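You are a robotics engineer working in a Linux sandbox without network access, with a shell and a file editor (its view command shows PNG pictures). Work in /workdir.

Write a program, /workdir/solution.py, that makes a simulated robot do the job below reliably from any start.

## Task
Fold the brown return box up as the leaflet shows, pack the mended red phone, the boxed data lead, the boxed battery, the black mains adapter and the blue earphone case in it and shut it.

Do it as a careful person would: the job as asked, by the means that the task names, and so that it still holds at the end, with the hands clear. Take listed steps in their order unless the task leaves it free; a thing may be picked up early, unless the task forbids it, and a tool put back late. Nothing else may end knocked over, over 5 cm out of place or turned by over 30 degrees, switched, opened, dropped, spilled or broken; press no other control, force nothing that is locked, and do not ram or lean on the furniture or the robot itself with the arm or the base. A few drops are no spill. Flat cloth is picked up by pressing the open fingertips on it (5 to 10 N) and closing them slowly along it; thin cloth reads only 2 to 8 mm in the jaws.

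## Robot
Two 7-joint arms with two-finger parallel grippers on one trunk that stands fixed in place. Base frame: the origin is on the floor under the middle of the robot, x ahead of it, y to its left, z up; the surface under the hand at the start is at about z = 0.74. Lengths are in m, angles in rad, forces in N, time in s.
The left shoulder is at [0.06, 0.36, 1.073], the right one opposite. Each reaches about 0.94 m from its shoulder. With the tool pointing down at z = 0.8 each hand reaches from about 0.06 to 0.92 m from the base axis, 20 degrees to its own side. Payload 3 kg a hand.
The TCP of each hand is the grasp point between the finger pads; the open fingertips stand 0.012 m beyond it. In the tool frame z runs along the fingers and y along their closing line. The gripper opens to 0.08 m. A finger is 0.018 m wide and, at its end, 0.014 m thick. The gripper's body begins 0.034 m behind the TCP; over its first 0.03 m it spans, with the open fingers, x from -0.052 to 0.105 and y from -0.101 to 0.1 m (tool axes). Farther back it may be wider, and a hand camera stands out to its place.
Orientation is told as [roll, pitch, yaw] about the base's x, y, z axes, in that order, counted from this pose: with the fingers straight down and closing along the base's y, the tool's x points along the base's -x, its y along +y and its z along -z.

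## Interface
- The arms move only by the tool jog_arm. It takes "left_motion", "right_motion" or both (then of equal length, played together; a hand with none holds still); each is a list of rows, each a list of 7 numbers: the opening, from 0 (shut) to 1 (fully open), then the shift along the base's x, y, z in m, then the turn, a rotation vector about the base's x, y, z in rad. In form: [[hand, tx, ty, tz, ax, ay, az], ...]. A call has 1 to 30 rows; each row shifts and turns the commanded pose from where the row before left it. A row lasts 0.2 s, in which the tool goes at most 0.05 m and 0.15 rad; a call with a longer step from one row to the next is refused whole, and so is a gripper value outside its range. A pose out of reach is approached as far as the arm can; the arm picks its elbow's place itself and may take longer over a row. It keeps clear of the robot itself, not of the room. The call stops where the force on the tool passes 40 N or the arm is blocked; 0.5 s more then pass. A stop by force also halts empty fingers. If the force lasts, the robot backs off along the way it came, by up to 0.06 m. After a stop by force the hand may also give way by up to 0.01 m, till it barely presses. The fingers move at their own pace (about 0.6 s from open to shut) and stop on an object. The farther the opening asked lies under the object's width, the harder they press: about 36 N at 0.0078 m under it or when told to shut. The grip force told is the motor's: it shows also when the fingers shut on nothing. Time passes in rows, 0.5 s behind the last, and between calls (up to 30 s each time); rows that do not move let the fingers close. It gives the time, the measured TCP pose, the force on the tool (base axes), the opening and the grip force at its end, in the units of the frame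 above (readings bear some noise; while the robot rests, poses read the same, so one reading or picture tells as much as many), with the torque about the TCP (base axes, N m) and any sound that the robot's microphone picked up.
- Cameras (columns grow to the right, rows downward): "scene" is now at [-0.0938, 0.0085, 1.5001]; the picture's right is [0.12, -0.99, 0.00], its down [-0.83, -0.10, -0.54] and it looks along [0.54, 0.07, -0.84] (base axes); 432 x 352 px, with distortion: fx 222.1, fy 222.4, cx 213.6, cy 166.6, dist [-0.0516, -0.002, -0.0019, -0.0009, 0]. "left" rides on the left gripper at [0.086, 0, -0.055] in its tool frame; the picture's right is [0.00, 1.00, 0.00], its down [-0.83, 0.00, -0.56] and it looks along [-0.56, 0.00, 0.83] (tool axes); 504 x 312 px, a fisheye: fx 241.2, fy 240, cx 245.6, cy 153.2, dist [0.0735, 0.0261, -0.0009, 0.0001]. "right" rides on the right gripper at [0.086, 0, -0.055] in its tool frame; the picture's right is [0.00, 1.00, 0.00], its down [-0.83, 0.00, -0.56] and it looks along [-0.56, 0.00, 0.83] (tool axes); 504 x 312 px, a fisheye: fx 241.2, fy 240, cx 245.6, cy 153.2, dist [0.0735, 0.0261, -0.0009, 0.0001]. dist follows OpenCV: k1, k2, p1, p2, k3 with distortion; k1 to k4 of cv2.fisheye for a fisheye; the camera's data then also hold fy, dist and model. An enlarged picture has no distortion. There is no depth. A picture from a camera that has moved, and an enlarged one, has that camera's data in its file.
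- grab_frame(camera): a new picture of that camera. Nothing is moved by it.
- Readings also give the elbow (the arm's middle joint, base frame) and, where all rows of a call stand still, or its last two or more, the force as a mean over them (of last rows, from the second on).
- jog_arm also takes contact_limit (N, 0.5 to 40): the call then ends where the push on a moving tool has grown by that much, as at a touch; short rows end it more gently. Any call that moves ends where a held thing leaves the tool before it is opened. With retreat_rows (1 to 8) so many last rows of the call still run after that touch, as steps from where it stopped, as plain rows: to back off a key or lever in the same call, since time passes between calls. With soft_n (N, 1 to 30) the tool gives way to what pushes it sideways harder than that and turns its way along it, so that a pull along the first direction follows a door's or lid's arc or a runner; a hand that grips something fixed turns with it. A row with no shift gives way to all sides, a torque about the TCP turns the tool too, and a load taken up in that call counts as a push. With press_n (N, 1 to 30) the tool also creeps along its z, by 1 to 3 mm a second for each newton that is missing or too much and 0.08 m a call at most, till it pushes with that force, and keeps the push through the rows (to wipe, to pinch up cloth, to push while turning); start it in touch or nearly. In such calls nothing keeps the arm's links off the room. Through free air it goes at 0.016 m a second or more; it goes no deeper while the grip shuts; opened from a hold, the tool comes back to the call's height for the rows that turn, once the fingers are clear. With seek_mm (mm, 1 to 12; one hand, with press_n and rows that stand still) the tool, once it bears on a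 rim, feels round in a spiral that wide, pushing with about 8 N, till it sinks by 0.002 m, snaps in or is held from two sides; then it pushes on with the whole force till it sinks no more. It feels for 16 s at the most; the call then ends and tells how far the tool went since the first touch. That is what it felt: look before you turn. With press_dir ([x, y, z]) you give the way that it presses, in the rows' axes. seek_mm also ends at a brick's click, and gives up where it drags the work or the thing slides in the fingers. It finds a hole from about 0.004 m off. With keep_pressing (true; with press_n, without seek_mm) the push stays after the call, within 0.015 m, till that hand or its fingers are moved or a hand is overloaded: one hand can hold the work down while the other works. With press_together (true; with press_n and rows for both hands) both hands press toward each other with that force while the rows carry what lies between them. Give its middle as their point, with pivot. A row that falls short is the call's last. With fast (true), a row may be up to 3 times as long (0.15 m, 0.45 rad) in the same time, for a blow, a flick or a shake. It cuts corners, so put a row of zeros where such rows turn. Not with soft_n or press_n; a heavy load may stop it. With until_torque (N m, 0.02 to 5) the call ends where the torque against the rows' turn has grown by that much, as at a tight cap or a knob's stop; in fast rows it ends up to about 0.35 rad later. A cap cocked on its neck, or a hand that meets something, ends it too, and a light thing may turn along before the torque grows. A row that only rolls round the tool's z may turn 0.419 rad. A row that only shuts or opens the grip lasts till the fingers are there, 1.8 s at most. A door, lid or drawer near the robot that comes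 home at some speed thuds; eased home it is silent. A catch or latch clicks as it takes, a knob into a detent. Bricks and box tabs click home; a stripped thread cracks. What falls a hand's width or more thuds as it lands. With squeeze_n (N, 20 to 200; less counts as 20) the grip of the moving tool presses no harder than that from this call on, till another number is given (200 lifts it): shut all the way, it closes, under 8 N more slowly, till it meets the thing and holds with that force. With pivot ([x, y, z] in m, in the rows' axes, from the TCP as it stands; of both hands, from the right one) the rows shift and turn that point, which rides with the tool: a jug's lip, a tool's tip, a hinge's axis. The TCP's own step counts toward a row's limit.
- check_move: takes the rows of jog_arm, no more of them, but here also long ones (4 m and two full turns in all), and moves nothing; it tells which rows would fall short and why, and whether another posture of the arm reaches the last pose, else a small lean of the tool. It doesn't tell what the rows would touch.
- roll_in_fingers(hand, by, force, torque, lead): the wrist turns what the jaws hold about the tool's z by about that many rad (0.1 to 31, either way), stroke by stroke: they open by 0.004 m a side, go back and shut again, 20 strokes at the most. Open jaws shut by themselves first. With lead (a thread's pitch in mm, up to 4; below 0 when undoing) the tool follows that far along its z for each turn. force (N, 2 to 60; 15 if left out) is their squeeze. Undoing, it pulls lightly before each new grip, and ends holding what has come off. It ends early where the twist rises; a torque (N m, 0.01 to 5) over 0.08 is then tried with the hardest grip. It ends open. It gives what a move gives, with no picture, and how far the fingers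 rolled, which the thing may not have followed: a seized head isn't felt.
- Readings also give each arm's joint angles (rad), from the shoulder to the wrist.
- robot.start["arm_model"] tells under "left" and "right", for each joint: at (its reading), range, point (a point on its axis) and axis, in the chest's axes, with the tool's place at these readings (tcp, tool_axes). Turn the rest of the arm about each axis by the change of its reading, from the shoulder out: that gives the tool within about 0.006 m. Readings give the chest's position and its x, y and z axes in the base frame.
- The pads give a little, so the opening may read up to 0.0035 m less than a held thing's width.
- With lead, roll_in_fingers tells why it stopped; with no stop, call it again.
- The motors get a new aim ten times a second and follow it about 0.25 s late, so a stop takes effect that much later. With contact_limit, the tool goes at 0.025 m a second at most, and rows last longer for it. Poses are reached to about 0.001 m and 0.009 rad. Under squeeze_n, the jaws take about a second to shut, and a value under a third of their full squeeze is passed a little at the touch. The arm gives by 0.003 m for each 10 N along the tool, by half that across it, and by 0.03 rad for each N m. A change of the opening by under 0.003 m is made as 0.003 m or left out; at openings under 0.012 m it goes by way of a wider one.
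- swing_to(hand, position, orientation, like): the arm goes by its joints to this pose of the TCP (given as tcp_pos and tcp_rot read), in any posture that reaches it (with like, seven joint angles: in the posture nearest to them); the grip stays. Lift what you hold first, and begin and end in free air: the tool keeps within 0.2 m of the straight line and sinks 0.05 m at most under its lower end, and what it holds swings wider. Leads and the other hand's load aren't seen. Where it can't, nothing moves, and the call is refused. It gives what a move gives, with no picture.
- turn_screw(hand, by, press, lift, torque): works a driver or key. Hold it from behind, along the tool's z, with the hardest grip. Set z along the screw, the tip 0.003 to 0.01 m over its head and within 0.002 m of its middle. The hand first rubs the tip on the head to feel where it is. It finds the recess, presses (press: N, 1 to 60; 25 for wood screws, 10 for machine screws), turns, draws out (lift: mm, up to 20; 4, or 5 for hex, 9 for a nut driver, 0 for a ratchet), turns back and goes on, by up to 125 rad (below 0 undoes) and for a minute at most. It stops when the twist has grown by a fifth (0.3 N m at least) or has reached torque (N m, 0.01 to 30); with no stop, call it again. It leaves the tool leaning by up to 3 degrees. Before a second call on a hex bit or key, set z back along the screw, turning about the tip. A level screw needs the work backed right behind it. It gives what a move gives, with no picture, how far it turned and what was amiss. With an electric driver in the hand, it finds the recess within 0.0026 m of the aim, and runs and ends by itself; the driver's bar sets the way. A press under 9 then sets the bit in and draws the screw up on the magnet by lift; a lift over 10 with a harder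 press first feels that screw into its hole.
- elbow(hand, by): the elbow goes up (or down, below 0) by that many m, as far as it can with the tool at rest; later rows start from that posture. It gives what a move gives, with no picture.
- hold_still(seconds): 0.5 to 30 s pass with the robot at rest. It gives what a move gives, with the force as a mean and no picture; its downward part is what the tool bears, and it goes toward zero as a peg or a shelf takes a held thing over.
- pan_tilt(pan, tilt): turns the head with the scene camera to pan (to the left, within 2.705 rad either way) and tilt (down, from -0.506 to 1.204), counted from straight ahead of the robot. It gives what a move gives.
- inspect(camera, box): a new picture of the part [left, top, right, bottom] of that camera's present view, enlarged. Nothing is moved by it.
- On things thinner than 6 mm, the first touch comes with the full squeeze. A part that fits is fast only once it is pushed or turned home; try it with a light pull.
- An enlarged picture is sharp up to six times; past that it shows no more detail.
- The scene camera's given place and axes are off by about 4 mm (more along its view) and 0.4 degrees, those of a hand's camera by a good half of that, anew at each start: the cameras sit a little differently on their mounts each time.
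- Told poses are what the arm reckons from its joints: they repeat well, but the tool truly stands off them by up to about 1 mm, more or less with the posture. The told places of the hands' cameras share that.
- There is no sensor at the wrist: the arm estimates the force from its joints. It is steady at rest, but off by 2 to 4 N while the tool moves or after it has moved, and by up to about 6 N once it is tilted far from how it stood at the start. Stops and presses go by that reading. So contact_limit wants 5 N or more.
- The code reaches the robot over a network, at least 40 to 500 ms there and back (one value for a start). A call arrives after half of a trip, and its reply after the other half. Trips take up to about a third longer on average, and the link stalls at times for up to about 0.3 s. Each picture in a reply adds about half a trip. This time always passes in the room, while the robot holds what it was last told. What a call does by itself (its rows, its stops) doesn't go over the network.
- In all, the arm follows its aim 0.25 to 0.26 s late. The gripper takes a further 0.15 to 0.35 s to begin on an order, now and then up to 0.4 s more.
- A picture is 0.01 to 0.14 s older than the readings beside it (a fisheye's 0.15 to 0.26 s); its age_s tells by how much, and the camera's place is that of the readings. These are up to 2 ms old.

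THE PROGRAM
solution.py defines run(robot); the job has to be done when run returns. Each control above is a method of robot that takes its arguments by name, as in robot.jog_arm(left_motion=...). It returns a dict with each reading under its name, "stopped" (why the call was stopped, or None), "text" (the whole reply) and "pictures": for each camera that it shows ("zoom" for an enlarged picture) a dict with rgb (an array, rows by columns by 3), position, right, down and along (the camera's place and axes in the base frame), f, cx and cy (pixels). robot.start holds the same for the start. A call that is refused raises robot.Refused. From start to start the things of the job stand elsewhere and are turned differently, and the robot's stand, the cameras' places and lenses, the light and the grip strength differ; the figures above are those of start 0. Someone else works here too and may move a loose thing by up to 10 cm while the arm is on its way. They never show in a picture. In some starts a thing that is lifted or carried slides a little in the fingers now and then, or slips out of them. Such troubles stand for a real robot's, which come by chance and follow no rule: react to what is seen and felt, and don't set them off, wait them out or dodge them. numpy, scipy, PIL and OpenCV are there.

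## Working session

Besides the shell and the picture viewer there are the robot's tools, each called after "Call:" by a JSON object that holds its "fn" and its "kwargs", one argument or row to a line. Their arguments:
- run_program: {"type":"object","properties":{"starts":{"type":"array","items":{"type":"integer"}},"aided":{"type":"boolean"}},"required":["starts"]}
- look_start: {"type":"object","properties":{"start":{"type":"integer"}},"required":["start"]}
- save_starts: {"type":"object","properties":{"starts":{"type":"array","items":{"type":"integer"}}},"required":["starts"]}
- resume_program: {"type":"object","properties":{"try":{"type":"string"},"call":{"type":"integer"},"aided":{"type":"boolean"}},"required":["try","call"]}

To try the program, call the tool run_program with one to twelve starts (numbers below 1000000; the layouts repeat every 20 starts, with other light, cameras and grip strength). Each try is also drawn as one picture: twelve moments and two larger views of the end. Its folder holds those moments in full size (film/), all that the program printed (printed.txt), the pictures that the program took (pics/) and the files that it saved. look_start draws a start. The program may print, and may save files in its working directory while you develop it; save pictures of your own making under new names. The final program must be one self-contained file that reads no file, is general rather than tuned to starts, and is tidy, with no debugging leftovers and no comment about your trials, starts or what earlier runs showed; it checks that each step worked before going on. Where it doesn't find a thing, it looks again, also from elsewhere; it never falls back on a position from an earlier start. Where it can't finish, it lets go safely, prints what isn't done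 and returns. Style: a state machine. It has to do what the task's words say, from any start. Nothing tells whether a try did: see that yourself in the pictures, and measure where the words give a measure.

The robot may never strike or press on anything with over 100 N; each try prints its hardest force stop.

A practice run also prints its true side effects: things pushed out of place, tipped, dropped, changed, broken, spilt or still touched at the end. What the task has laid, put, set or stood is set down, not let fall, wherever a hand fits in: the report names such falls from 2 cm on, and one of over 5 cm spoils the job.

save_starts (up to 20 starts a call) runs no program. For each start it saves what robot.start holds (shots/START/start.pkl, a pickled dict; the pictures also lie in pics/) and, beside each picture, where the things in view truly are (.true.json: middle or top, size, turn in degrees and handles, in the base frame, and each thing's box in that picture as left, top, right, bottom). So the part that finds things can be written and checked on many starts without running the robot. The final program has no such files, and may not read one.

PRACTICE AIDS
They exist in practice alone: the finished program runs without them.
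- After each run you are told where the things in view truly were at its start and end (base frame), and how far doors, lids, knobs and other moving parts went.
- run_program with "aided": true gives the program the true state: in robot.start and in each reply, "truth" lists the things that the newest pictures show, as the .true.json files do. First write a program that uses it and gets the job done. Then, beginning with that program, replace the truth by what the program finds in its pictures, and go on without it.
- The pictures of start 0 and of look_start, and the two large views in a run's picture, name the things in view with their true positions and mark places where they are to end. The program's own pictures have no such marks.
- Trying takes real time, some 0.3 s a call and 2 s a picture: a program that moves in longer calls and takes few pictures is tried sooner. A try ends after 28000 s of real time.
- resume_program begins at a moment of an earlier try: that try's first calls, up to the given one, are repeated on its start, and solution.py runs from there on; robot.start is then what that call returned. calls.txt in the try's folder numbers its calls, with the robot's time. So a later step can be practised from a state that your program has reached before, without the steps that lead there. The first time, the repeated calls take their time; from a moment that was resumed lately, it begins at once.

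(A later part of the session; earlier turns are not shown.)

```bash
cd /workdir; cat src/a_motion.py src/b_box.py
```

```text
"""Fold the return box, pack the five goods in it and shut it.

Lengths are in mm, angles in degrees, and heights count from the table top.
The box frame has its origin in the middle of the box's base: v runs towards
the lid, u across it and away from the robot.
"""
from contextlib import suppress

import cv2
import numpy as np
from scipy.optimize import least_squares
from scipy.spatial.transform import Rotation

HANDS = ("left", "right")
TABLE_Z = 740.0
FINGERS_DOWN = np.diag([-1.0, 1.0, -1.0])
UP = np.array([0.0, 0.0, 1.0])
TIP = 12.2            # from the TCP to the fingertips
FINGER = 12.5         # thickness of a fingertip
BODY_END = 101.0      # half length of the gripper's body
BODY_FOOT = 35.3      # from the TCP up to the gripper's body
PARK = {"left": ((420, 560, 270), 135), "right": ((450, -440, 270), 225)}
PARK_POSTURE = {"left": [-0.5, -0.35, 0.0, 2.6, 0.0, 0.9, -1.3],
                "right": [-0.2, -0.35, 0.0, 2.6, 0.0, 0.9, -1.0]}
MID_AZIMUTH = {"left": 115, "right": 245}


class Setback(Exception):
    """A step did not go as planned."""


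class Slip(Setback):
    """What the jaws held has left them."""


def require(condition, complaint):
    if not condition:
        raise Setback(complaint)


def vec(*values):
    return np.array(values, float)


def sin(angle):
    return np.sin(np.radians(angle))


def cos(angle):
    return np.cos(np.radians(angle))


def spin(axis, angle):
    return Rotation.from_euler(axis, angle, degrees=True).as_matrix()


def wrap(angle, middle=0.0):
    return (angle - middle + 180) % 360 - 180 + middle


class Frame:
    """A place and a heading on the table."""

    def __init__(self, x=0.0, y=0.0, yaw=0.0):
        self.x, self.y, self.yaw = x, y, yaw
        self.origin = vec(x, y, 0)
        self.axes = spin("z", yaw)

    def point(self, local):
        return self.origin + np.asarray(local, float) @ self.axes.T

    def local(self, point):
        return (point - self.origin) @ self.axes

    def tool(self, azimuth, lean=0, roll=0):
        """Fingers down, with the camera's side towards `azimuth`.

        `lean` tips the wrist away from that side, `roll` tips it along the closing line.
        """
        return self.axes @ spin("z", azimuth - 180) @ spin("x", -roll) @ spin("y", lean) @ FINGERS_DOWN

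    def at(self, local, rot=None, gap=None):
        """A waypoint; the tool's orientation and the jaws' gap stay as they are unless given."""
        return self.point(local), rot, gap


BASE = Frame()


class Arms:
    """Both arms, moved through waypoints."""

    def __init__(self, robot):
        self.robot = robot
        self.reading = robot.start
        self.clicks = 0
        self.aim = {}
        self.gap = {hand: self.width(hand) for hand in HANDS}
        self.resync(*HANDS)

    def pos(self, hand):
        return np.array(self.reading[hand + "_tcp_pos"]) * 1000 - UP * TABLE_Z

    def rot(self, hand):
        return Rotation.from_euler("xyz", self.reading[hand + "_tcp_rot"]).as_matrix() @ FINGERS_DOWN

    def force(self, hand):
        return np.array(self.reading[hand + "_force"])

    def width(self, hand):
        return self.reading[hand + "_width"] * 1000

    def resync(self, *hands):
        for hand in hands:
            self.aim[hand] = self.pos(hand), self.rot(hand)

    def _note(self, reading):
        self.reading = reading
        self.clicks += reading["text"].count("click")

    def wait(self, seconds=0.5):
        self._note(self.robot.hold_still(seconds=seconds))

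    def _rows(self, paths, step, turn):
        """Cut the paths into rows of jog_arm, with both hands in step."""
        aim = {hand: self.aim[hand] for hand in paths}
        rows = {hand: [] for hand in paths}
        for k in range(max(map(len, paths.values()))):
            legs, count = {}, 1
            for hand, path in paths.items():
                pos, rot, gap = path[min(k, len(path) - 1)]
                pos = aim[hand][0] if pos is None else pos
                rot = aim[hand][1] if rot is None else rot
                self.gap[hand] = self.gap[hand] if gap is None else gap
                shift = pos - aim[hand][0]
                twist = Rotation.from_matrix(rot @ aim[hand][1].T).as_rotvec()
                count = max(count, np.linalg.norm(shift) / step, np.degrees(np.linalg.norm(twist)) / turn)
                legs[hand] = np.r_[shift / 1000, twist]
                aim[hand] = pos, rot
            count = int(np.ceil(count))
            for hand in paths:
                opening = float(np.clip(self.gap[hand] / 80, 0, 1))
                rows[hand] += [[opening, *(legs[hand] / count).tolist()]] * count
        return rows

    def move(self, step=40, turn=7.5, squeeze=None, **paths):
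        """Play the paths given as left= and right=; raises Setback if a hand doesn't get through."""
        rows = self._rows(paths, step, turn)
        options = {} if squeeze is None else {"squeeze_n": squeeze}
        for first in range(0, len(next(iter(rows.values()))), 30):
            part = {hand: rows[hand][first:first + 30] for hand in rows}
            self._note(self.robot.jog_arm(**{hand + "_motion": part[hand] for hand in part}, **options))
            for hand in part:
                pos, rot = self.aim[hand]
                for row in np.array(part[hand]):
                    pos, rot = pos + row[1:4] * 1000, Rotation.from_rotvec(row[4:]).as_matrix() @ rot
                self.aim[hand] = pos, rot
            why = self.reading["stopped"]
            if not why and any(np.linalg.norm(self.pos(hand) - self.aim[hand][0]) > 16 for hand in part):
                why = "a hand fell short of its aim"
            if why:
                self.resync(*part)
                raise Slip(why) if "held thing" in why else Setback(why)

    def go(self, hand, *path, **options):
        self.move(**{hand: path}, **options)

    def jaws(self, hand, gap, squeeze=None):
        """Set the jaws' gap, wait for the fingers and tell the width that they reached."""
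        with suppress(Slip):
            self.go(hand, (None, None, gap), squeeze=squeeze)
        self.wait(0.6)
        return self.width(hand)

    def lower(self, hand, height, force=6):
        """Go down to that height in short steps, or till something bears the hand; tells whether it did."""
        rest = self.force(hand)
        x, y, top = self.aim[hand][0]
        for z in np.linspace(top, height, int(np.ceil((top - height) / 2.5)) + 1)[1:]:
            self.go(hand, BASE.at((x, y, z)))
            if (self.force(hand) - rest)[2] > force:
                return True
        return False

    def _route(self, hand, goal, height):
        """Up, across and down to the goal, turning the wrist the way that its joint allows."""
        pos, rot = self.aim[hand]
        azimuths = [wrap(np.degrees(np.arctan2(r[1, 0], r[0, 0])), MID_AZIMUTH[hand]) for r in (rot, goal[1])]
        start, end = vec(*pos[:2], max(pos[2], height)), vec(*goal[0][:2], max(goal[0][2], height))
        return [(start, None, None), ((start + end) / 2, BASE.tool(np.mean(azimuths)), None),
                (end, goal[1], goal[2]), goal]

    def travel(self, height=150, **goals):
        self.move(step=45, **{hand: self._route(hand, goal, height) for hand, goal in goals.items()})

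    def swing(self, hand, goal, posture):
        """Go to the goal by the joints, into the posture nearest to the given one."""
        pos, rot, _ = goal
        try:
            self._note(self.robot.swing_to(
                hand=hand, position=((pos + UP * TABLE_Z) / 1000).tolist(), like=list(posture),
                orientation=Rotation.from_matrix(rot @ FINGERS_DOWN).as_euler("xyz").tolist()))
        except self.robot.Refused as refusal:
            raise Setback(str(refusal))
        self.resync(hand)
        self.go(hand, goal)

    def park(self, *hands, height=150):
        """Take the hands out of the scene camera's view, with the elbows up."""
        goals = {hand: BASE.at(PARK[hand][0], BASE.tool(PARK[hand][1])) for hand in hands or HANDS}
        self.travel(height, **goals)
        for hand, goal in goals.items():
            if abs(self.reading[hand + "_joint angles"][2]) > 0.5:
                self.swing(hand, goal, PARK_POSTURE[hand])


# ---------------------------------------------------------------- the box

CARD = 3.0
SIDE_U, WALL_V, EAR_V, WING_U = 111.5, 91.5, 88.5, 105.5
LID_V, FLAP_V = 153.0, 325.0
WALL, WING, FLAP = 61.5, 55.7, 56.0      # from a panel's crease to its free edge
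RIM = 64.0                               # height of the folded walls
SIGN = {"near": -1, "far": 1, "front": -1, "back": 1}


class Panel:
    """One panel of the flat blank, hinged on its parent."""

    def __init__(self, parent, hinge, outward, outline):
        self.parent = parent
        self.hinge = vec(*hinge, CARD / 2)
        self.axis = np.cross(vec(*outward, 0), UP)
        corners = np.array([(u, v, CARD / 2) for u, v in outline])
        if np.cross(corners, np.roll(corners, -1, 0))[:, 2].sum() < 0:
            corners = corners[::-1]
        self.corners = corners
        edges = np.roll(corners, -1, 0) - corners
        lengths = np.linalg.norm(edges, axis=1)
        self.edge_normals = np.cross(edges / lengths[:, None], UP)
        counts = np.round(lengths / 6).astype(int)
        self.points = np.concatenate([corner + np.outer((np.arange(n) + 0.5) / n, edge)
                                      for corner, edge, n in zip(corners, edges, counts)])
        self.normals = np.repeat(self.edge_normals, counts, 0)

    def covers(self, points):
        return (points @ self.edge_normals.T < (self.corners * self.edge_normals).sum(1)).all(1)


def blank_panels():
    def strip(half, v0, v1):
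        return [(-half, v0), (half, v0), (half, v1), (-half, v1)]

    panels = {
        "base": Panel(None, (0, 0), (1, 0), strip(SIDE_U, -WALL_V, WALL_V)),
        "front wall": Panel("base", (0, -WALL_V), (0, -1), strip(113, -WALL_V, -152.7)),
        "wall top": Panel("front wall", (0, -152.7), (0, -1), strip(109, -152.7, -159.5)),
        "inner wall": Panel("wall top", (0, -159.5), (0, -1), [(-109, -159.5), (109, -159.5), (106.5, -219.7), (-106.5, -219.7)]),
        "back wall": Panel("base", (0, WALL_V), (0, 1), strip(111, WALL_V, LID_V)),
        "lid": Panel("back wall", (0, LID_V), (0, 1), strip(WING_U, LID_V, FLAP_V)),
        "flap": Panel("lid", (0, FLAP_V), (0, 1), [(-103.5, FLAP_V), (103.5, FLAP_V), (91, 381), (-91, 381)]),
    }
    wing = [(0, 160), (11.5, 162.5), (23.5, 170.5), (35.5, 183), (46, 200.5), (WING, 220), (WING, 301.5), (0, 322.3)]
    for side in ("near", "far"):
        s = SIGN[side]
        panels[f"{side} side"] = Panel("base", (s * SIDE_U, 0), (s, 0), [
            (s * u, v) for u, v in [(SIDE_U, -EAR_V), (173, -EAR_V), (173, EAR_V), (SIDE_U, EAR_V)]])
        panels[f"{side} wing"] = Panel("lid", (s * WING_U, 0), (s, 0), [(s * (WING_U + d), v) for d, v in wing])
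        for end in ("front", "back"):
            e = SIGN[end]
            panels[f"{side} {end} ear"] = Panel(f"{side} side", (0, e * EAR_V), (0, e), [
                (s * u, e * v) for u, v in [(115, EAR_V), (171, EAR_V), (171, 129), (161, 149), (115, 149)]])
    for name, panel in panels.items():
        joined = [other for key, other in panels.items() if key == panel.parent or other.parent == name]
        panel.cut = ~np.any([other.covers(panel.points + 2 * panel.normals) for other in joined], 0)
    return panels


PANELS = blank_panels()


class Box(Frame):
    """The box's place on the table and the angles of its creases."""

    def __init__(self, x, y, yaw, angles=None):
        super().__init__(x, y, yaw)
        self.angles = dict(angles or dict.fromkeys(PANELS, 0.0))

    def moved(self, x, y, yaw):
        return Box(x, y, yaw, self.angles)

    def folded(self, angles):
        return Box(self.x, self.y, self.yaw, {**self.angles, **angles})

    def placements(self):
        """For each panel, the rotation and shift that take it from the flat blank to its place."""
        placed = {None: (self.axes, self.origin)}
        for name, panel in PANELS.items():
            rot, shift = placed[panel.parent]
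            fold = cv2.Rodrigues(panel.axis * np.radians(self.angles[name]))[0]
            placed[name] = rot @ fold, shift + rot @ (panel.hinge - fold @ panel.hinge)
        del placed[None]
        return placed

    def faces(self, eye):
        """As placements, for that face of each panel which is turned to the eye."""
        return {name: (rot, shift + rot[:, 2] * np.sign((eye - shift - rot @ PANELS[name].hinge) @ rot[:, 2]) * CARD / 2)
                for name, (rot, shift) in self.placements().items()}

    def corners(self):
        return np.concatenate([PANELS[name].corners @ rot.T + shift
                               for name, (rot, shift) in self.placements().items()])
```

```bash
cd /workdir; cat src/c_vision.py src/d_bench.py
```

```text
# ---------------------------------------------------------------- seeing

MOUNT_SPREAD = {"scene": [4, 4, 6, 0.4, 0.4, 0.4], "left": [2, 2, 3, 0.25, 0.25, 0.25],
                "right": [2, 2, 3, 0.25, 0.25, 0.25]}
CARD_WARMTH = 0.175    # by how much (red - blue) / (red + green + blue) of card exceeds that of grey


class View:
    """A picture with its camera; `mount` is the camera's error: a shift and a turn in its own axes."""

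    def __init__(self, camera, picture, mount):
        self.camera, self.picture = camera, picture
        self.rgb = picture["rgb"].astype(np.float32)
        self.light = self.rgb.sum(2) + 3
        self.warmth = (self.rgb[..., 0] - self.rgb[..., 2]) / self.light
        self.set_mount(mount)

    def set_mount(self, mount):
        axes = np.array([self.picture[key] for key in ("right", "down", "along")], float).T
        self.eye = np.array(self.picture["position"]) * 1000 - UP * TABLE_Z + axes @ mount[:3]
        self.axes = axes @ cv2.Rodrigues(np.radians(mount[3:]))[0]

    def project(self, points):
        lens = self.picture
        x, y, z = np.moveaxis((points - self.eye) @ self.axes, -1, 0)
        if lens.get("model") == "fisheye":
            radius = np.maximum(np.hypot(x, y), 1e-9)
            angle = np.minimum(np.arctan2(radius, z), 1.5)
            scale = angle * np.polyval([*lens["dist"][::-1], 1], angle ** 2) / radius
            a, b = x * scale, y * scale
        else:
            a, b = x / z, y / z
            if lens.get("dist") is not None:
                k1, k2, p1, p2, k3 = lens["dist"]
                r2 = a * a + b * b
                gain = np.polyval([k3, k2, k1, 1], r2)
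                a, b = (a * gain + 2 * p1 * a * b + p2 * (r2 + 2 * a * a),
                        b * gain + 2 * p2 * a * b + p1 * (r2 + 2 * b * b))
        return np.stack([lens["f"] * a + lens["cx"], lens.get("fy", lens["f"]) * b + lens["cy"]], -1)

    def shows(self, pixels, margin=0):
        return ((pixels >= margin) & (pixels <= np.array(self.light.shape[::-1]) - 1 - margin)).all(-1)

    def plan(self, image, around, half, pitch, height=0):
        """The image as a top view round a place: the rows count along x, the columns along y."""
        ticks = np.arange(-(half // pitch), half // pitch + 1) * pitch
        x, y = np.meshgrid(around.x + ticks, around.y + ticks, indexing="ij")
        return sample(image, self.project(np.stack([x, y, np.full(x.shape, height)], -1)))

    def silhouette(self, box):
        mask = np.zeros(self.light.shape, np.uint8)
        for name, (rot, shift) in box.faces(self.eye).items():
            fill(mask, self.project(PANELS[name].points @ rot.T + shift))
        return cv2.morphologyEx(mask, cv2.MORPH_CLOSE, np.ones((3, 3), np.uint8))

    def grey_level(self, box):
        """The warmth that grey has in this picture, told from the card."""
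        inside = self.warmth[self.silhouette(box) > 0]
        return np.percentile(inside, 60) - CARD_WARMTH if inside.size else 0.0

    def cardness(self, box):
        """+1 where the picture has the card's colour, -1 where it hasn't."""
        return np.clip((self.warmth - self.grey_level(box) - 0.1) / 0.04, -1, 1)


def sample(image, pixels):
    pixels = np.asarray(pixels, np.float32)
    grid = pixels if pixels.ndim == 3 else pixels[None]
    values = cv2.remap(image, grid[..., 0], grid[..., 1], cv2.INTER_LINEAR)
    return values if pixels.ndim == 3 else values[0]


def fill(mask, pixels, value=1):
    cv2.fillPoly(mask, [np.round(np.clip(pixels, -4000, 4000) * 16).astype(np.int32)], value, shift=4)


def best_match(plans, around, pitch, yaws, stencils, reach):
    """The frame within `reach` of `around` at which stencils(yaw), one for each plan, fit best, and its score."""
    middle = len(plans[0]) // 2
    span = min(middle, int(reach // pitch))
    window = slice(middle - span, middle + span + 1)
    best = None, -np.inf
    for yaw in yaws:
        scores = sum(cv2.filter2D(plan, -1, stencil, borderType=cv2.BORDER_CONSTANT)[window, window]
                     for plan, stencil in zip(plans, stencils(yaw)))
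        if scores.max() > best[1]:
            row, column = np.unravel_index(scores.argmax(), scores.shape)
            best = Frame(around.x + (row - span) * pitch, around.y + (column - span) * pitch, yaw), scores.max()
    return best


def mean_stencil(mask):
    return (mask / mask.sum()).astype(np.float32)


def band_round(mask, cells):
    return cv2.dilate(mask, cv2.getStructuringElement(cv2.MORPH_ELLIPSE, (2 * cells + 1, 2 * cells + 1))) - mask


def ramp(values, low, high):
    return np.clip((values - low) / (high - low), 0, 1).astype(np.float32)


def search_box(view, box, reach, yaws, pitch=5):
    """A rough place of the box within `reach` of the given one."""
    cells = 430 // pitch
    plan = view.plan(ramp(view.warmth, -0.02, 0.16), box, reach + 400, pitch)

    def stencils(yaw):
        mask = np.zeros((2 * cells + 1, 2 * cells + 1), np.uint8)
        for name, (rot, shift) in box.moved(box.x, box.y, yaw).placements().items():
            rays = PANELS[name].corners @ rot.T + shift - view.eye
            on_table = view.eye - rays * view.eye[2] / rays[:, 2:]
            fill(mask, (on_table - box.origin)[:, 1::-1] / pitch + cells)
        return [mean_stencil(mask) - mean_stencil(band_round(mask, 4))]

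    place, _ = best_match([plan], box, pitch, yaws, stencils, reach)
    return box.moved(place.x, place.y, place.yaw)


class Outline:
    """The points of the box's silhouette in a view, and where the picture shows them."""

    def __init__(self, view, box, reach):
        self.view = view
        mask = view.silhouette(box).astype(np.float32)
        self.points, normals = {}, []
        for name, (rot, shift) in box.faces(view.eye).items():
            panel = PANELS[name]
            points = panel.points @ rot.T + shift
            pixels = view.project(points)
            along = view.project(points + np.cross(UP, panel.normals) @ rot.T) - pixels
            normal = along[:, ::-1] * (1, -1) / np.linalg.norm(along, axis=1)[:, None]
            normal *= np.sign(((view.project(points + panel.normals @ rot.T) - pixels) * normal).sum(1))[:, None]
            keep = view.shows(pixels, reach + 2) & (sample(mask, pixels - 3 * normal) > 0.9)
            for distance in (2.5, 5):
                keep &= sample(mask, pixels + distance * normal) < 0.1
            self.points[name] = panel.points[keep]
            normals.append(normal[keep])
        self.normals = np.concatenate(normals)
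        self.seen = self.pixels(box)
        self.found = np.zeros(len(self.seen), bool)
        if len(self.seen):
            self._find_edges(box, reach)

    def _find_edges(self, box, reach):
        view = self.view
        offsets = np.arange(-reach - 2, reach + 2.1, 0.5)
        across = self.seen[:, None] + offsets[:, None] * self.normals[:, None]
        tint = (view.warmth - view.grey_level(box)) * view.light
        profile = cv2.GaussianBlur(sample(tint, across), (7, 1), 1.2)
        fall = profile[:, :-4] - profile[:, 4:]
        peak = (fall * (1 - 0.3 * np.abs(offsets[2:-2]) / reach))[:, 2:-2].argmax(1) + 2
        rows, near = np.arange(len(fall))[:, None], peak[:, None] + np.arange(-2, 3)
        weights = np.maximum(fall[rows, near] - 0.5 * fall[rows, peak[:, None]], 1e-6)
        self.seen = self.seen + self.normals * ((weights * offsets[near + 2]).sum(1) / weights.sum(1))[:, None]
        card = view.cardness(box)
        self.found = sample(card, self.seen - 3 * self.normals) - sample(card, self.seen + 3 * self.normals) > 0.8

    def pixels(self, box):
        return self.view.project(np.concatenate([self.points[name] @ rot.T + shift
                                                 for name, (rot, shift) in box.faces(self.view.eye).items()]))

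    def errors(self, box):
        return ((self.pixels(box) - self.seen) * self.normals).sum(1)[self.found]


def fit_box(views, box, loose=(), mounts=None, reaches=(10, 5, 3)):
    """Fit the box's place, the `loose` creases and, if given, the cameras' mounts to the silhouettes.

    Returns the box and the share of its silhouettes that the pictures bear out.
    """
    cameras = list(mounts or ())
    start = np.r_[box.x, box.y, box.yaw, [box.angles[name] for name in loose], np.zeros(6 * len(cameras))]
    spread = np.concatenate([[50, 50, 20], [3] * len(loose), *(MOUNT_SPREAD[camera] for camera in cameras)])

    def apply(values):
        for camera, mount in zip(cameras, values[3 + len(loose):].reshape(-1, 6)):
            mounts[camera] = mount
            for view in views:
                if view.camera == camera:
                    view.set_mount(mount)
        return box.moved(*values[:3]).folded(dict(zip(loose, values[3:])))

    def residuals(values):
        trial = apply(values)
        errors = np.concatenate([outline.errors(trial) for outline in outlines])
        return np.r_[0.5 * np.sign(errors) * np.sqrt(np.log1p(errors ** 2)), (values - start) / spread]

    values = start
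    for reach in reaches:
        outlines = [Outline(view, apply(values), reach) for view in views]
        values = least_squares(residuals, values, x_scale=spread, max_nfev=12).x
    box = apply(values)
    borne_out = sum((np.abs(outline.errors(box)) < 1.5).sum() for outline in outlines)
    return box, borne_out / max(1, sum(len(outline.found) for outline in outlines))


def cut_edges(view, box):
    """The pixels of those cut edges of the card that face the camera and aren't hidden."""
    placed = box.placements()
    points = np.concatenate([PANELS[name].points[PANELS[name].cut] @ rot.T + shift
                             for name, (rot, shift) in placed.items()])
    normals = np.concatenate([PANELS[name].normals[PANELS[name].cut] @ rot.T for name, (rot, _) in placed.items()])
    rays = view.eye - points
    rays /= np.linalg.norm(rays, axis=1)[:, None]
    clear = (rays * normals).sum(1) > 0.25
    for name, (rot, shift) in placed.items():
        origins, ways = (points - shift) @ rot, rays @ rot
        distance = (CARD / 2 - origins[:, 2]) / (ways[:, 2] + 1e-9)
        clear &= (distance < 4) | ~PANELS[name].covers(origins + distance[:, None] * ways)
    return view.project(points[clear])


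def measure_crease(view, box, name, angles):
    """Of the given angles of one crease, that which explains the card's area and its dark cut edges best."""
    card = view.cardness(box)
    kernel = np.ones((5, 5), np.uint8)
    bright = cv2.morphologyEx(view.light, cv2.MORPH_CLOSE, kernel)
    dark = cv2.GaussianBlur((1 - view.light / bright) * (cv2.dilate(card, kernel) > 0), (0, 0), 1)

    def score(angle):
        trial = box.folded({name: angle})
        return card[view.silhouette(trial) > 0].sum() + 150 * (sample(dark, cut_edges(view, trial)) - 0.06).sum()

    return float(max(angles, key=score))


def has_moved(box, before, after):
    """Whether card has appeared just outside the box's silhouette; arms that hide a part of it don't matter."""
    was_card = cv2.dilate(before.cardness(box), np.ones((5, 5), np.uint8)) > -0.5
    is_card = after.warmth - before.grey_level(box) > 0.13
    fresh = cv2.erode((is_card & ~was_card).astype(np.uint8), np.ones((2, 2), np.uint8))
    return (fresh & band_round(before.silhouette(box), 10)).sum() > 100


# ---------------------------------------------------------------- the bench and the goods

LEAFLET_WIDTH = 420
TRAY_LENGTH, TRAY_WIDTH, TRAY_FLOOR, TRAY_RIM = 340, 140, 4.0, 9.0


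class Good:
    """One of the things to pack: its size, the coloured patches of its top and its place in the box."""

    def __init__(self, size, patches, berth, is_round=False):
        self.length, self.width, self.height = size
        self.patches, self.berth, self.is_round = patches, berth, is_round


GOODS = {
    "red phone": Good((102, 43, 16), [("red", (-51, 8, -21.5, 21.5))], (-44, -34)),
    "data lead": Good((72, 42, 17), [("blue", (-36, 36, 8, 21)), ("white", (-36, 36, -21, 8))], (54, -34)),
    "battery": Good((66, 46, 16), [("yellow", (-33, 33, -23, 9)), ("black", (-33, 33, 9, 23))], (-64, 38)),
    "mains adapter": Good((44, 36, 20), [("black", (-22, 22, -18, 18))], (11, 38)),
    "earphone case": Good((48, 48, 18), [("blue", (-24, 24, -24, 24))], (75, 40), is_round=True),
}


def rectangle(cells, pitch, yaw, u0, u1, v0, v1, is_round=False, shift=(0, 0)):
    """A mask of a rectangle, or of the circle in it, turned by yaw round the mask's middle."""
    mask = np.zeros((2 * cells + 1, 2 * cells + 1), np.uint8)
    corners = [(u0, v0, 0), (u1, v0, 0), (u1, v1, 0), (u0, v1, 0)]
    if is_round:
        corners = [(u1 * cos(angle), v1 * sin(angle), 0) for angle in range(0, 360, 15)]
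    fill(mask, Frame(*shift, yaw).point(corners)[:, 1::-1] / pitch + cells)
    return mask


def greenness(view):
    return ramp((view.rgb[..., 1] - view.rgb[..., 0]) / view.light, 0.05, 0.12)


def find_leaflet(view, around, pitch=3):
    """The x of the nearest corner of the leaflet's foot, or None."""
    plan = view.plan(np.log(view.rgb.min(2) + 10), around, 450, pitch)
    plan = cv2.morphologyEx(plan, cv2.MORPH_CLOSE, np.ones((1, 130 // pitch), np.uint8))
    half, cells = LEAFLET_WIDTH / 2, 250 // pitch
    parts = [(1.0, (2, 14, -half, half)), (0.6, (14, 80, -half, half)), (-1.0, (-14, -2, -half, half)),
             (-0.3, (2, 40, half + 25, half + 45)), (-0.3, (2, 40, -half - 45, -half - 25))]

    def stencils(yaw):
        return [sum(weight * mean_stencil(rectangle(cells, pitch, yaw, *span)) for weight, span in parts)]

    foot, score = best_match([plan - plan.mean()], around, pitch, np.arange(-30, 31, 1.5), stencils, 280)
    return foot.x - half * abs(sin(foot.yaw)) if score > 0.5 else None


def find_table_edge(view, around, pitch=4):
    """The x at which the green table top begins."""
    share = view.plan(greenness(view), around, 480, pitch).mean(1)
    return around.x - 480 + pitch * np.argmax(share > 0.3 * share.max())


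def find_tray(view, around, pitch=2):
    """The tray's frame, found by the lines of its rim, or None."""
    shade = cv2.GaussianBlur(view.plan(np.log(view.light), around, 300, pitch, TRAY_RIM / 2), (0, 0), 0.8)
    plans = [ramp(np.abs(cv2.Sobel(shade, cv2.CV_32F, *order)), 0, 0.6) for order in ((1, 0), (0, 1))]
    plans.append(view.plan(greenness(view), around, 300, pitch))
    a, b = TRAY_LENGTH / 2, TRAY_WIDTH / 2

    def stencils(yaw):
        def part(*span):
            return mean_stencil(rectangle(200 // pitch, pitch, yaw, *span))
        return [part(-a, a, b - 3, b + 1) + part(-a, a, -b - 1, -b + 3),
                (part(a - 3, a + 1, -b, b) + part(-a - 1, -a + 3, -b, b)) / 2, -3 * part(-a, a, -b, b)]

    tray, score = best_match(plans, around, pitch, range(-20, 21, 2), stencils, 80)
    return tray if score > 1 else None


def colour_plans(view, around, half, pitch, height):
    """Top views that tell, from 0 to 1, how far each place has each colour."""
    usable = np.ones(view.light.shape, np.float32)
    if view.camera != "scene":
        usable[int(0.68 * len(usable)):] = 0      # the fingers are there
    usable = view.plan(usable, around, half, pitch, height) > 0.99
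    rgb = view.plan(view.rgb, around, half, pitch, height)
    red, green, blue = np.moveaxis(rgb, -1, 0)
    light = rgb.sum(2) + 15
    grey = np.where(usable, light, np.median(light[usable]) if usable.any() else 15) / 3.1
    shade = grey / cv2.medianBlur(grey.astype(np.uint8), 2 * int(60 / pitch) + 1)
    plain = ramp(np.ptp(rgb, axis=2) / light, 0.16, 0.09)
    plans = {"red": ramp((red - green) / light, 0.16, 0.3) * ramp((green - blue) / light, 0.12, 0.05),
             "yellow": ramp((green - blue) / light, 0.16, 0.26) * ramp((red - green) / light, 0.25, 0.18),
             "blue": ramp((blue - red) / light, 0.15, 0.3) * ramp((blue - green) / light, 0, 0.04),
             "white": ramp(shade, 1.1, 1.45) * plain,
             "black": ramp(shade, 0.75, 0.5) * plain}
    plans["bold"] = np.maximum.reduce([plans["red"], plans["yellow"], plans["blue"]])
    return {name: plan * usable for name, plan in plans.items()}


def find_good(view, good, around, reach):
    """The frame of a good within `reach` of a place, with u along its length, or None."""
    colours = [colour for colour, _ in good.patches]
    whole = (-good.length / 2, good.length / 2, -good.width / 2, good.width / 2, good.is_round)
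    yaws = [0] if good.is_round else range(0, 360, 10)
    for pitch in (3, 1):
        cells = int((good.length / 2 + 40) / pitch)
        foot = (view.eye[:2] - around.origin[:2]) * good.height / view.eye[2]

        def stencils(yaw):
            outline = np.maximum.reduce([rectangle(cells, pitch, yaw, *whole, shift=foot * k) for k in (0, 0.5, 1)])
            band = mean_stencil(band_round(outline, 7 // pitch))
            patches = [mean_stencil(rectangle(cells, pitch, yaw, *span, good.is_round)) for _, span in good.patches]
            return [(patch - band) / len(patches) for patch in patches] + [-band]

        plans = colour_plans(view, around, reach + cells * pitch, pitch, TRAY_FLOOR + good.height)
        around, score = best_match([plans[colour] for colour in colours + ["bold"]], around, pitch, yaws, stencils, reach)
        yaws, reach = [0] if good.is_round else around.yaw + np.arange(-8, 9), 14
    return around if score > 0.45 else None
```

```bash
cd /workdir; cat src/e_eyes.py src/f_folds.py
```

```text
class Eyes:
    """Takes the pictures and keeps the cameras' calibration."""

    def __init__(self, robot, arms):
        self.robot, self.arms = robot, arms
        self.mounts = {camera: np.zeros(6) for camera in MOUNT_SPREAD}
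        self.overview = None

    def grab(self, camera):
        self.arms.wait()
        return View(camera, self.robot.grab_frame(camera=camera)["pictures"][camera], self.mounts[camera])

    def turn_head(self, pan, tilt=1.0):
        self.robot.pan_tilt(pan=pan, tilt=tilt)
        self.overview = None

    def window(self, points, margin=12):
        """The part of the scene picture that holds the points."""
        self.overview = self.overview or self.grab("scene")
        size = np.array(self.overview.light.shape[::-1])
        pixels = self.overview.project(points)
        low, high = pixels.min(0) - margin, pixels.max(0) + margin
        span = size * min(1, ((high - low) / size).max())
        corner = np.clip((low + high - span) / 2, 0, size - span)
        return [int(value) for value in (*corner, *(corner + span))]

    def zoom(self, window):
        return View("scene", self.robot.inspect(camera="scene", box=window)["pictures"]["zoom"], self.mounts["scene"])

    def zoom_round(self, place, half):
        return self.zoom(self.window(place.point([(u, v, 0) for u in (-half, half) for v in (-half, half)]), 0))

    def from_above(self, hand, point, azimuth, height=260):
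        """A picture from a hand that hovers over the point."""
        hover = vec(*point[:2], height) + 20 * vec(cos(azimuth), sin(azimuth), 0)
        self.arms.travel(height, **{hand: BASE.at(hover, BASE.tool(azimuth, 14), 80)})
        return self.grab(hand)


# ---------------------------------------------------------------- folding

class Crease:
    """A level crease of the box, as met by the shut fingers that bend its panel."""

    def __init__(self, name, along):
        panel = PANELS[name]
        self.outward = np.cross(UP, panel.axis)
        self.hinge = panel.hinge + np.abs(panel.axis) * along

    def way(self, angle):
        return cos(angle) * self.outward + sin(angle) * UP

    def behind(self, angle, radius):
        """The TCP's place when the fingertip touches the panel's outer face."""
        return self.hinge + radius * self.way(angle) + CARD / 2 * self.way(angle - 90) + FINGER * self.outward + TIP * UP


class Folder:
    """The strokes that fold the box, each made with the box at its present place."""

    def __init__(self, arms, box):
        self.arms, self.box = arms, box

    def trace(self, hand, points, step):
        self.arms.go(hand, *map(self.box.at, points), step=step)

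    def here(self, hand):
        return self.box.local(self.arms.aim[hand][0])

    def hold_down(self, hand, force=25):
        """Press the card onto the table below the hand."""
        arms = self.arms
        u, v, _ = self.here(hand)
        touch = CARD + np.abs(arms.aim[hand][1][2]) @ (8, 12, TIP)
        self.trace(hand, [(u, v, touch + 5)], 15)
        rest = arms.force(hand)
        self.trace(hand, [(u, v, touch - 4)], 1.3)
        for _ in range(2):
            excess = arms.force(hand) - rest - force * UP
            arms.go(hand, BASE.at(arms.aim[hand][0] + excess / (5, 5, 3.6)), step=3)
        require((arms.force(hand) - rest)[2] > force / 2, "the card isn't held down")

    def pry(self, hand, crease, length, top, push=7, start=0):
        """Skim the table up to a panel's cut edge, press on it and carry it up to the angle `top`."""
        arms, outward = self.arms, crease.outward
        edge = vec(*crease.behind(start, length)[:2], TIP + 0.8)
        self.trace(hand, [edge + 7 * outward + 4 * UP], 15)
        self.trace(hand, [edge + 7 * outward - 4 * UP], 1.2)
        edge[2] = skim = np.clip(arms.pos(hand)[2], 11, 13.5) + 0.9
        self.trace(hand, [edge + 7 * outward + 0.5 * UP], 4)
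        for distance in (5, 3):
            edge[2] -= 0.8 * (arms.pos(hand)[2] - skim)
            self.trace(hand, [edge + distance * outward], 2)
        rest = arms.force(hand)

        def pushing():
            return (arms.force(hand) - rest) @ self.box.axes @ outward

        for depth in np.arange(0, 13, 1.5):
            edge[2] -= 0.6 * (arms.pos(hand)[2] - skim)
            self.trace(hand, [edge - depth * outward], 2)
            if pushing() > push - 1:
                break
        else:
            raise Setback("the card's edge wasn't felt")
        centre = self.here(hand) - length * crease.way(start)
        for shares in ((0.04, 0.09), (0.16, 0.22), (0.31, 0.4), (0.51, 0.62), (0.76, 0.89, 1)):
            length -= np.clip((push + 1 - pushing()) / 5, -0.5, 1.5)
            self.trace(hand, [centre + length * crease.way(start + share * (top - start)) for share in shares], 8)

    def drop_edge(self, hand, crease, length, angle):
        """Let go of a pried edge, clear of the arc on which it springs back."""
        here = self.here(hand)
        self.trace(hand, [here + 7 * crease.way(angle), here + (8 + length * (1 - cos(angle))) * crease.outward], 40)

    def overbend(self, hand, crease, length, radius, top, start=0):
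        """Sweep in behind a raised panel and bend it to the angle `top`, from which it springs back."""
        entry = crease.behind(start, length) + 4 * crease.outward
        path = [entry + 2 * crease.outward + 30 * UP, entry + 6 * UP] if start < 20 else [entry + 20 * crease.way(start - 90)]
        path += [crease.behind(angle, length) - (length - radius) * UP for angle in np.arange(max(20, start), 91, 10)]
        path += [crease.behind(angle, radius) for angle in np.arange(100, top - 4, 10)]
        self.trace(hand, path, 15)
        self.trace(hand, [crease.behind(top, radius)], 5)
        clear = crease.behind(min(75, top - 45), length)
        self.trace(hand, [crease.behind(angle, radius) for angle in np.arange(top - 10, 89, -15)] + [clear, clear + 40 * UP], 15)

    def ear_point(self, side, end, inward, outward, z):
        """A point told from the foot of an ear's crease."""
        return SIGN[side] * (SIDE_U - inward), SIGN[end] * (EAR_V + outward), z

    def turn_ear(self, hand, side, end, pinch):
        """Push an ear round with one finger, then with the other, and pinch it against its side wall."""
        arms, box = self.arms, self.box

        def points(*places):
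            return [self.ear_point(side, end, *place) for place in places]

        finger = 38
        self.trace(hand, points((-42 + finger, 50, 38)), 20)
        self.trace(hand, points((-22 + finger, 51, 37), (-5 + finger, 51, 37)), 8)
        rest = arms.force(hand)
        for angles in ((5, 12), (20, 30), (40, 50, 60, 75, 90, 105)):
            self.trace(hand, points(*((51 * sin(a) + finger, 51 * cos(a), min(47, 37 + a / 5)) for a in angles)), 8)
            require(np.linalg.norm(arms.force(hand) - rest) < 12, "the ear is caught")
        self.trace(hand, points((49 + finger, 20, 48), (42 + finger, 55, 48)), 20)
        arms.go(hand, box.at(*points((34 - finger, 55, 46)), box.tool(90 * SIGN[end])), step=20)
        self.trace(hand, points(*((49 * sin(a) - finger, 49 * cos(a), 45) for a in (55, 75, 90, 105, 122))), 10)
        with suppress(Slip):
            arms.go(hand, box.at(*points((2, -25, 44)), gap=pinch), squeeze=20)
        arms.wait(0.6)
        arms.go(hand, (None, None, 64))
        self.trace(hand, points((6, 0, 48), (6, 22, 50), (6, 22, 110)), 15)

    def roll_over(self, hand, u):
        """Carry the inner wall's edge up and over, till the front wall stands and the finger lies on the inner wall."""
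        def waypoint(wall, bend, gap):
            def way(angle):
                return vec(-cos(angle), sin(angle))
            slope = wall + bend
            edge = 61.2 * way(wall) + 6.8 * way(wall + max(bend / 2, bend - 14)) + 63.5 * way(slope) + CARD / 2 * way(slope - 90)
            v, z = edge - 13 * way(max(90, slope))
            return self.box.at((u, v - WALL_V - FINGER - gap / 2, max(z + CARD / 2, 2) + TIP), gap=gap)

        for stage in (((14, 20, 0), (16, 32, 0), (17, 45, 0), (19, 60, 0), (22, 70, 0), (28, 74, 0)),
                      ((32, 74, 14), (36, 74, 18), (41, 74, 22), (46, 74, 26), (52, 72, 30), (58, 70, 34), (64, 68, 38), (70, 66, 42)),
                      ((75, 64, 46), (80, 62, 46), (88, 62, 46)), ((89, 72, 46), (89, 82, 46))):
            self.arms.go(hand, *(waypoint(*pose) for pose in stage), step=8)

    def set_upright(self, hand, side):
        """Push a side wall upright with the gripper's body, which drives its front ear under the wall's top."""
        sign, roll = SIGN[side], 8

        def place(angle, above=0):
            inward, z = 40 * sin(angle) - 59.5 * cos(angle), CARD / 2 + 59.5 * sin(angle) + 40 * cos(angle)
            return vec(sign * (SIDE_U - inward), 90, z + above) - spin("y", sign * roll) @ (sign * 78, 0, BODY_FOOT)

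        self.arms.go(hand, self.box.at(place(75, 20), self.box.tool(90, 0, sign * roll)), self.box.at(place(75, 3)), step=20)
        for angle in (82, 88, 92):
            self.trace(hand, [place(angle)], 4)
        self.trace(hand, [place(85, 3), place(80, 20)], 10)

    def pinch_wall(self, hand, u):
        """Slide the jaws down over the front wall and shut them, which folds the inner wall down."""
        for gap, z in ((46, 58), (43, 47), (36, 38), (30, 30), (36, 22), (26, 22), (0, 22)):
            with suppress(Slip):
                self.arms.go(hand, self.box.at((u, -93.5 + max(gap, 20) / 2, z + TIP), gap=gap), step=4, squeeze=200)
        self.arms.wait()

    def press_tabs_home(self, hand, u):
        """Rock the shut jaws: one way they work the inner wall upright, the other way they draw its tabs down."""
        arms, box = self.arms, self.box

        def rock(roll):
            place = vec(u, -93.5, 22) + spin("x", roll) @ (0, arms.width(hand) / 2, TIP)
            with suppress(Slip):
                arms.go(hand, box.at(place, box.tool(180, 10, -roll)), turn=1.7)

        for _ in range(3):
            for roll in (3, 6, 9, 12, 15):
                if roll <= 9 or arms.width(hand) > 13:
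                    rock(roll)
            for roll in (0, -5, -9):
                rock(roll)
            if arms.clicks >= 2:
                break
        arms.jaws(hand, 40)
```

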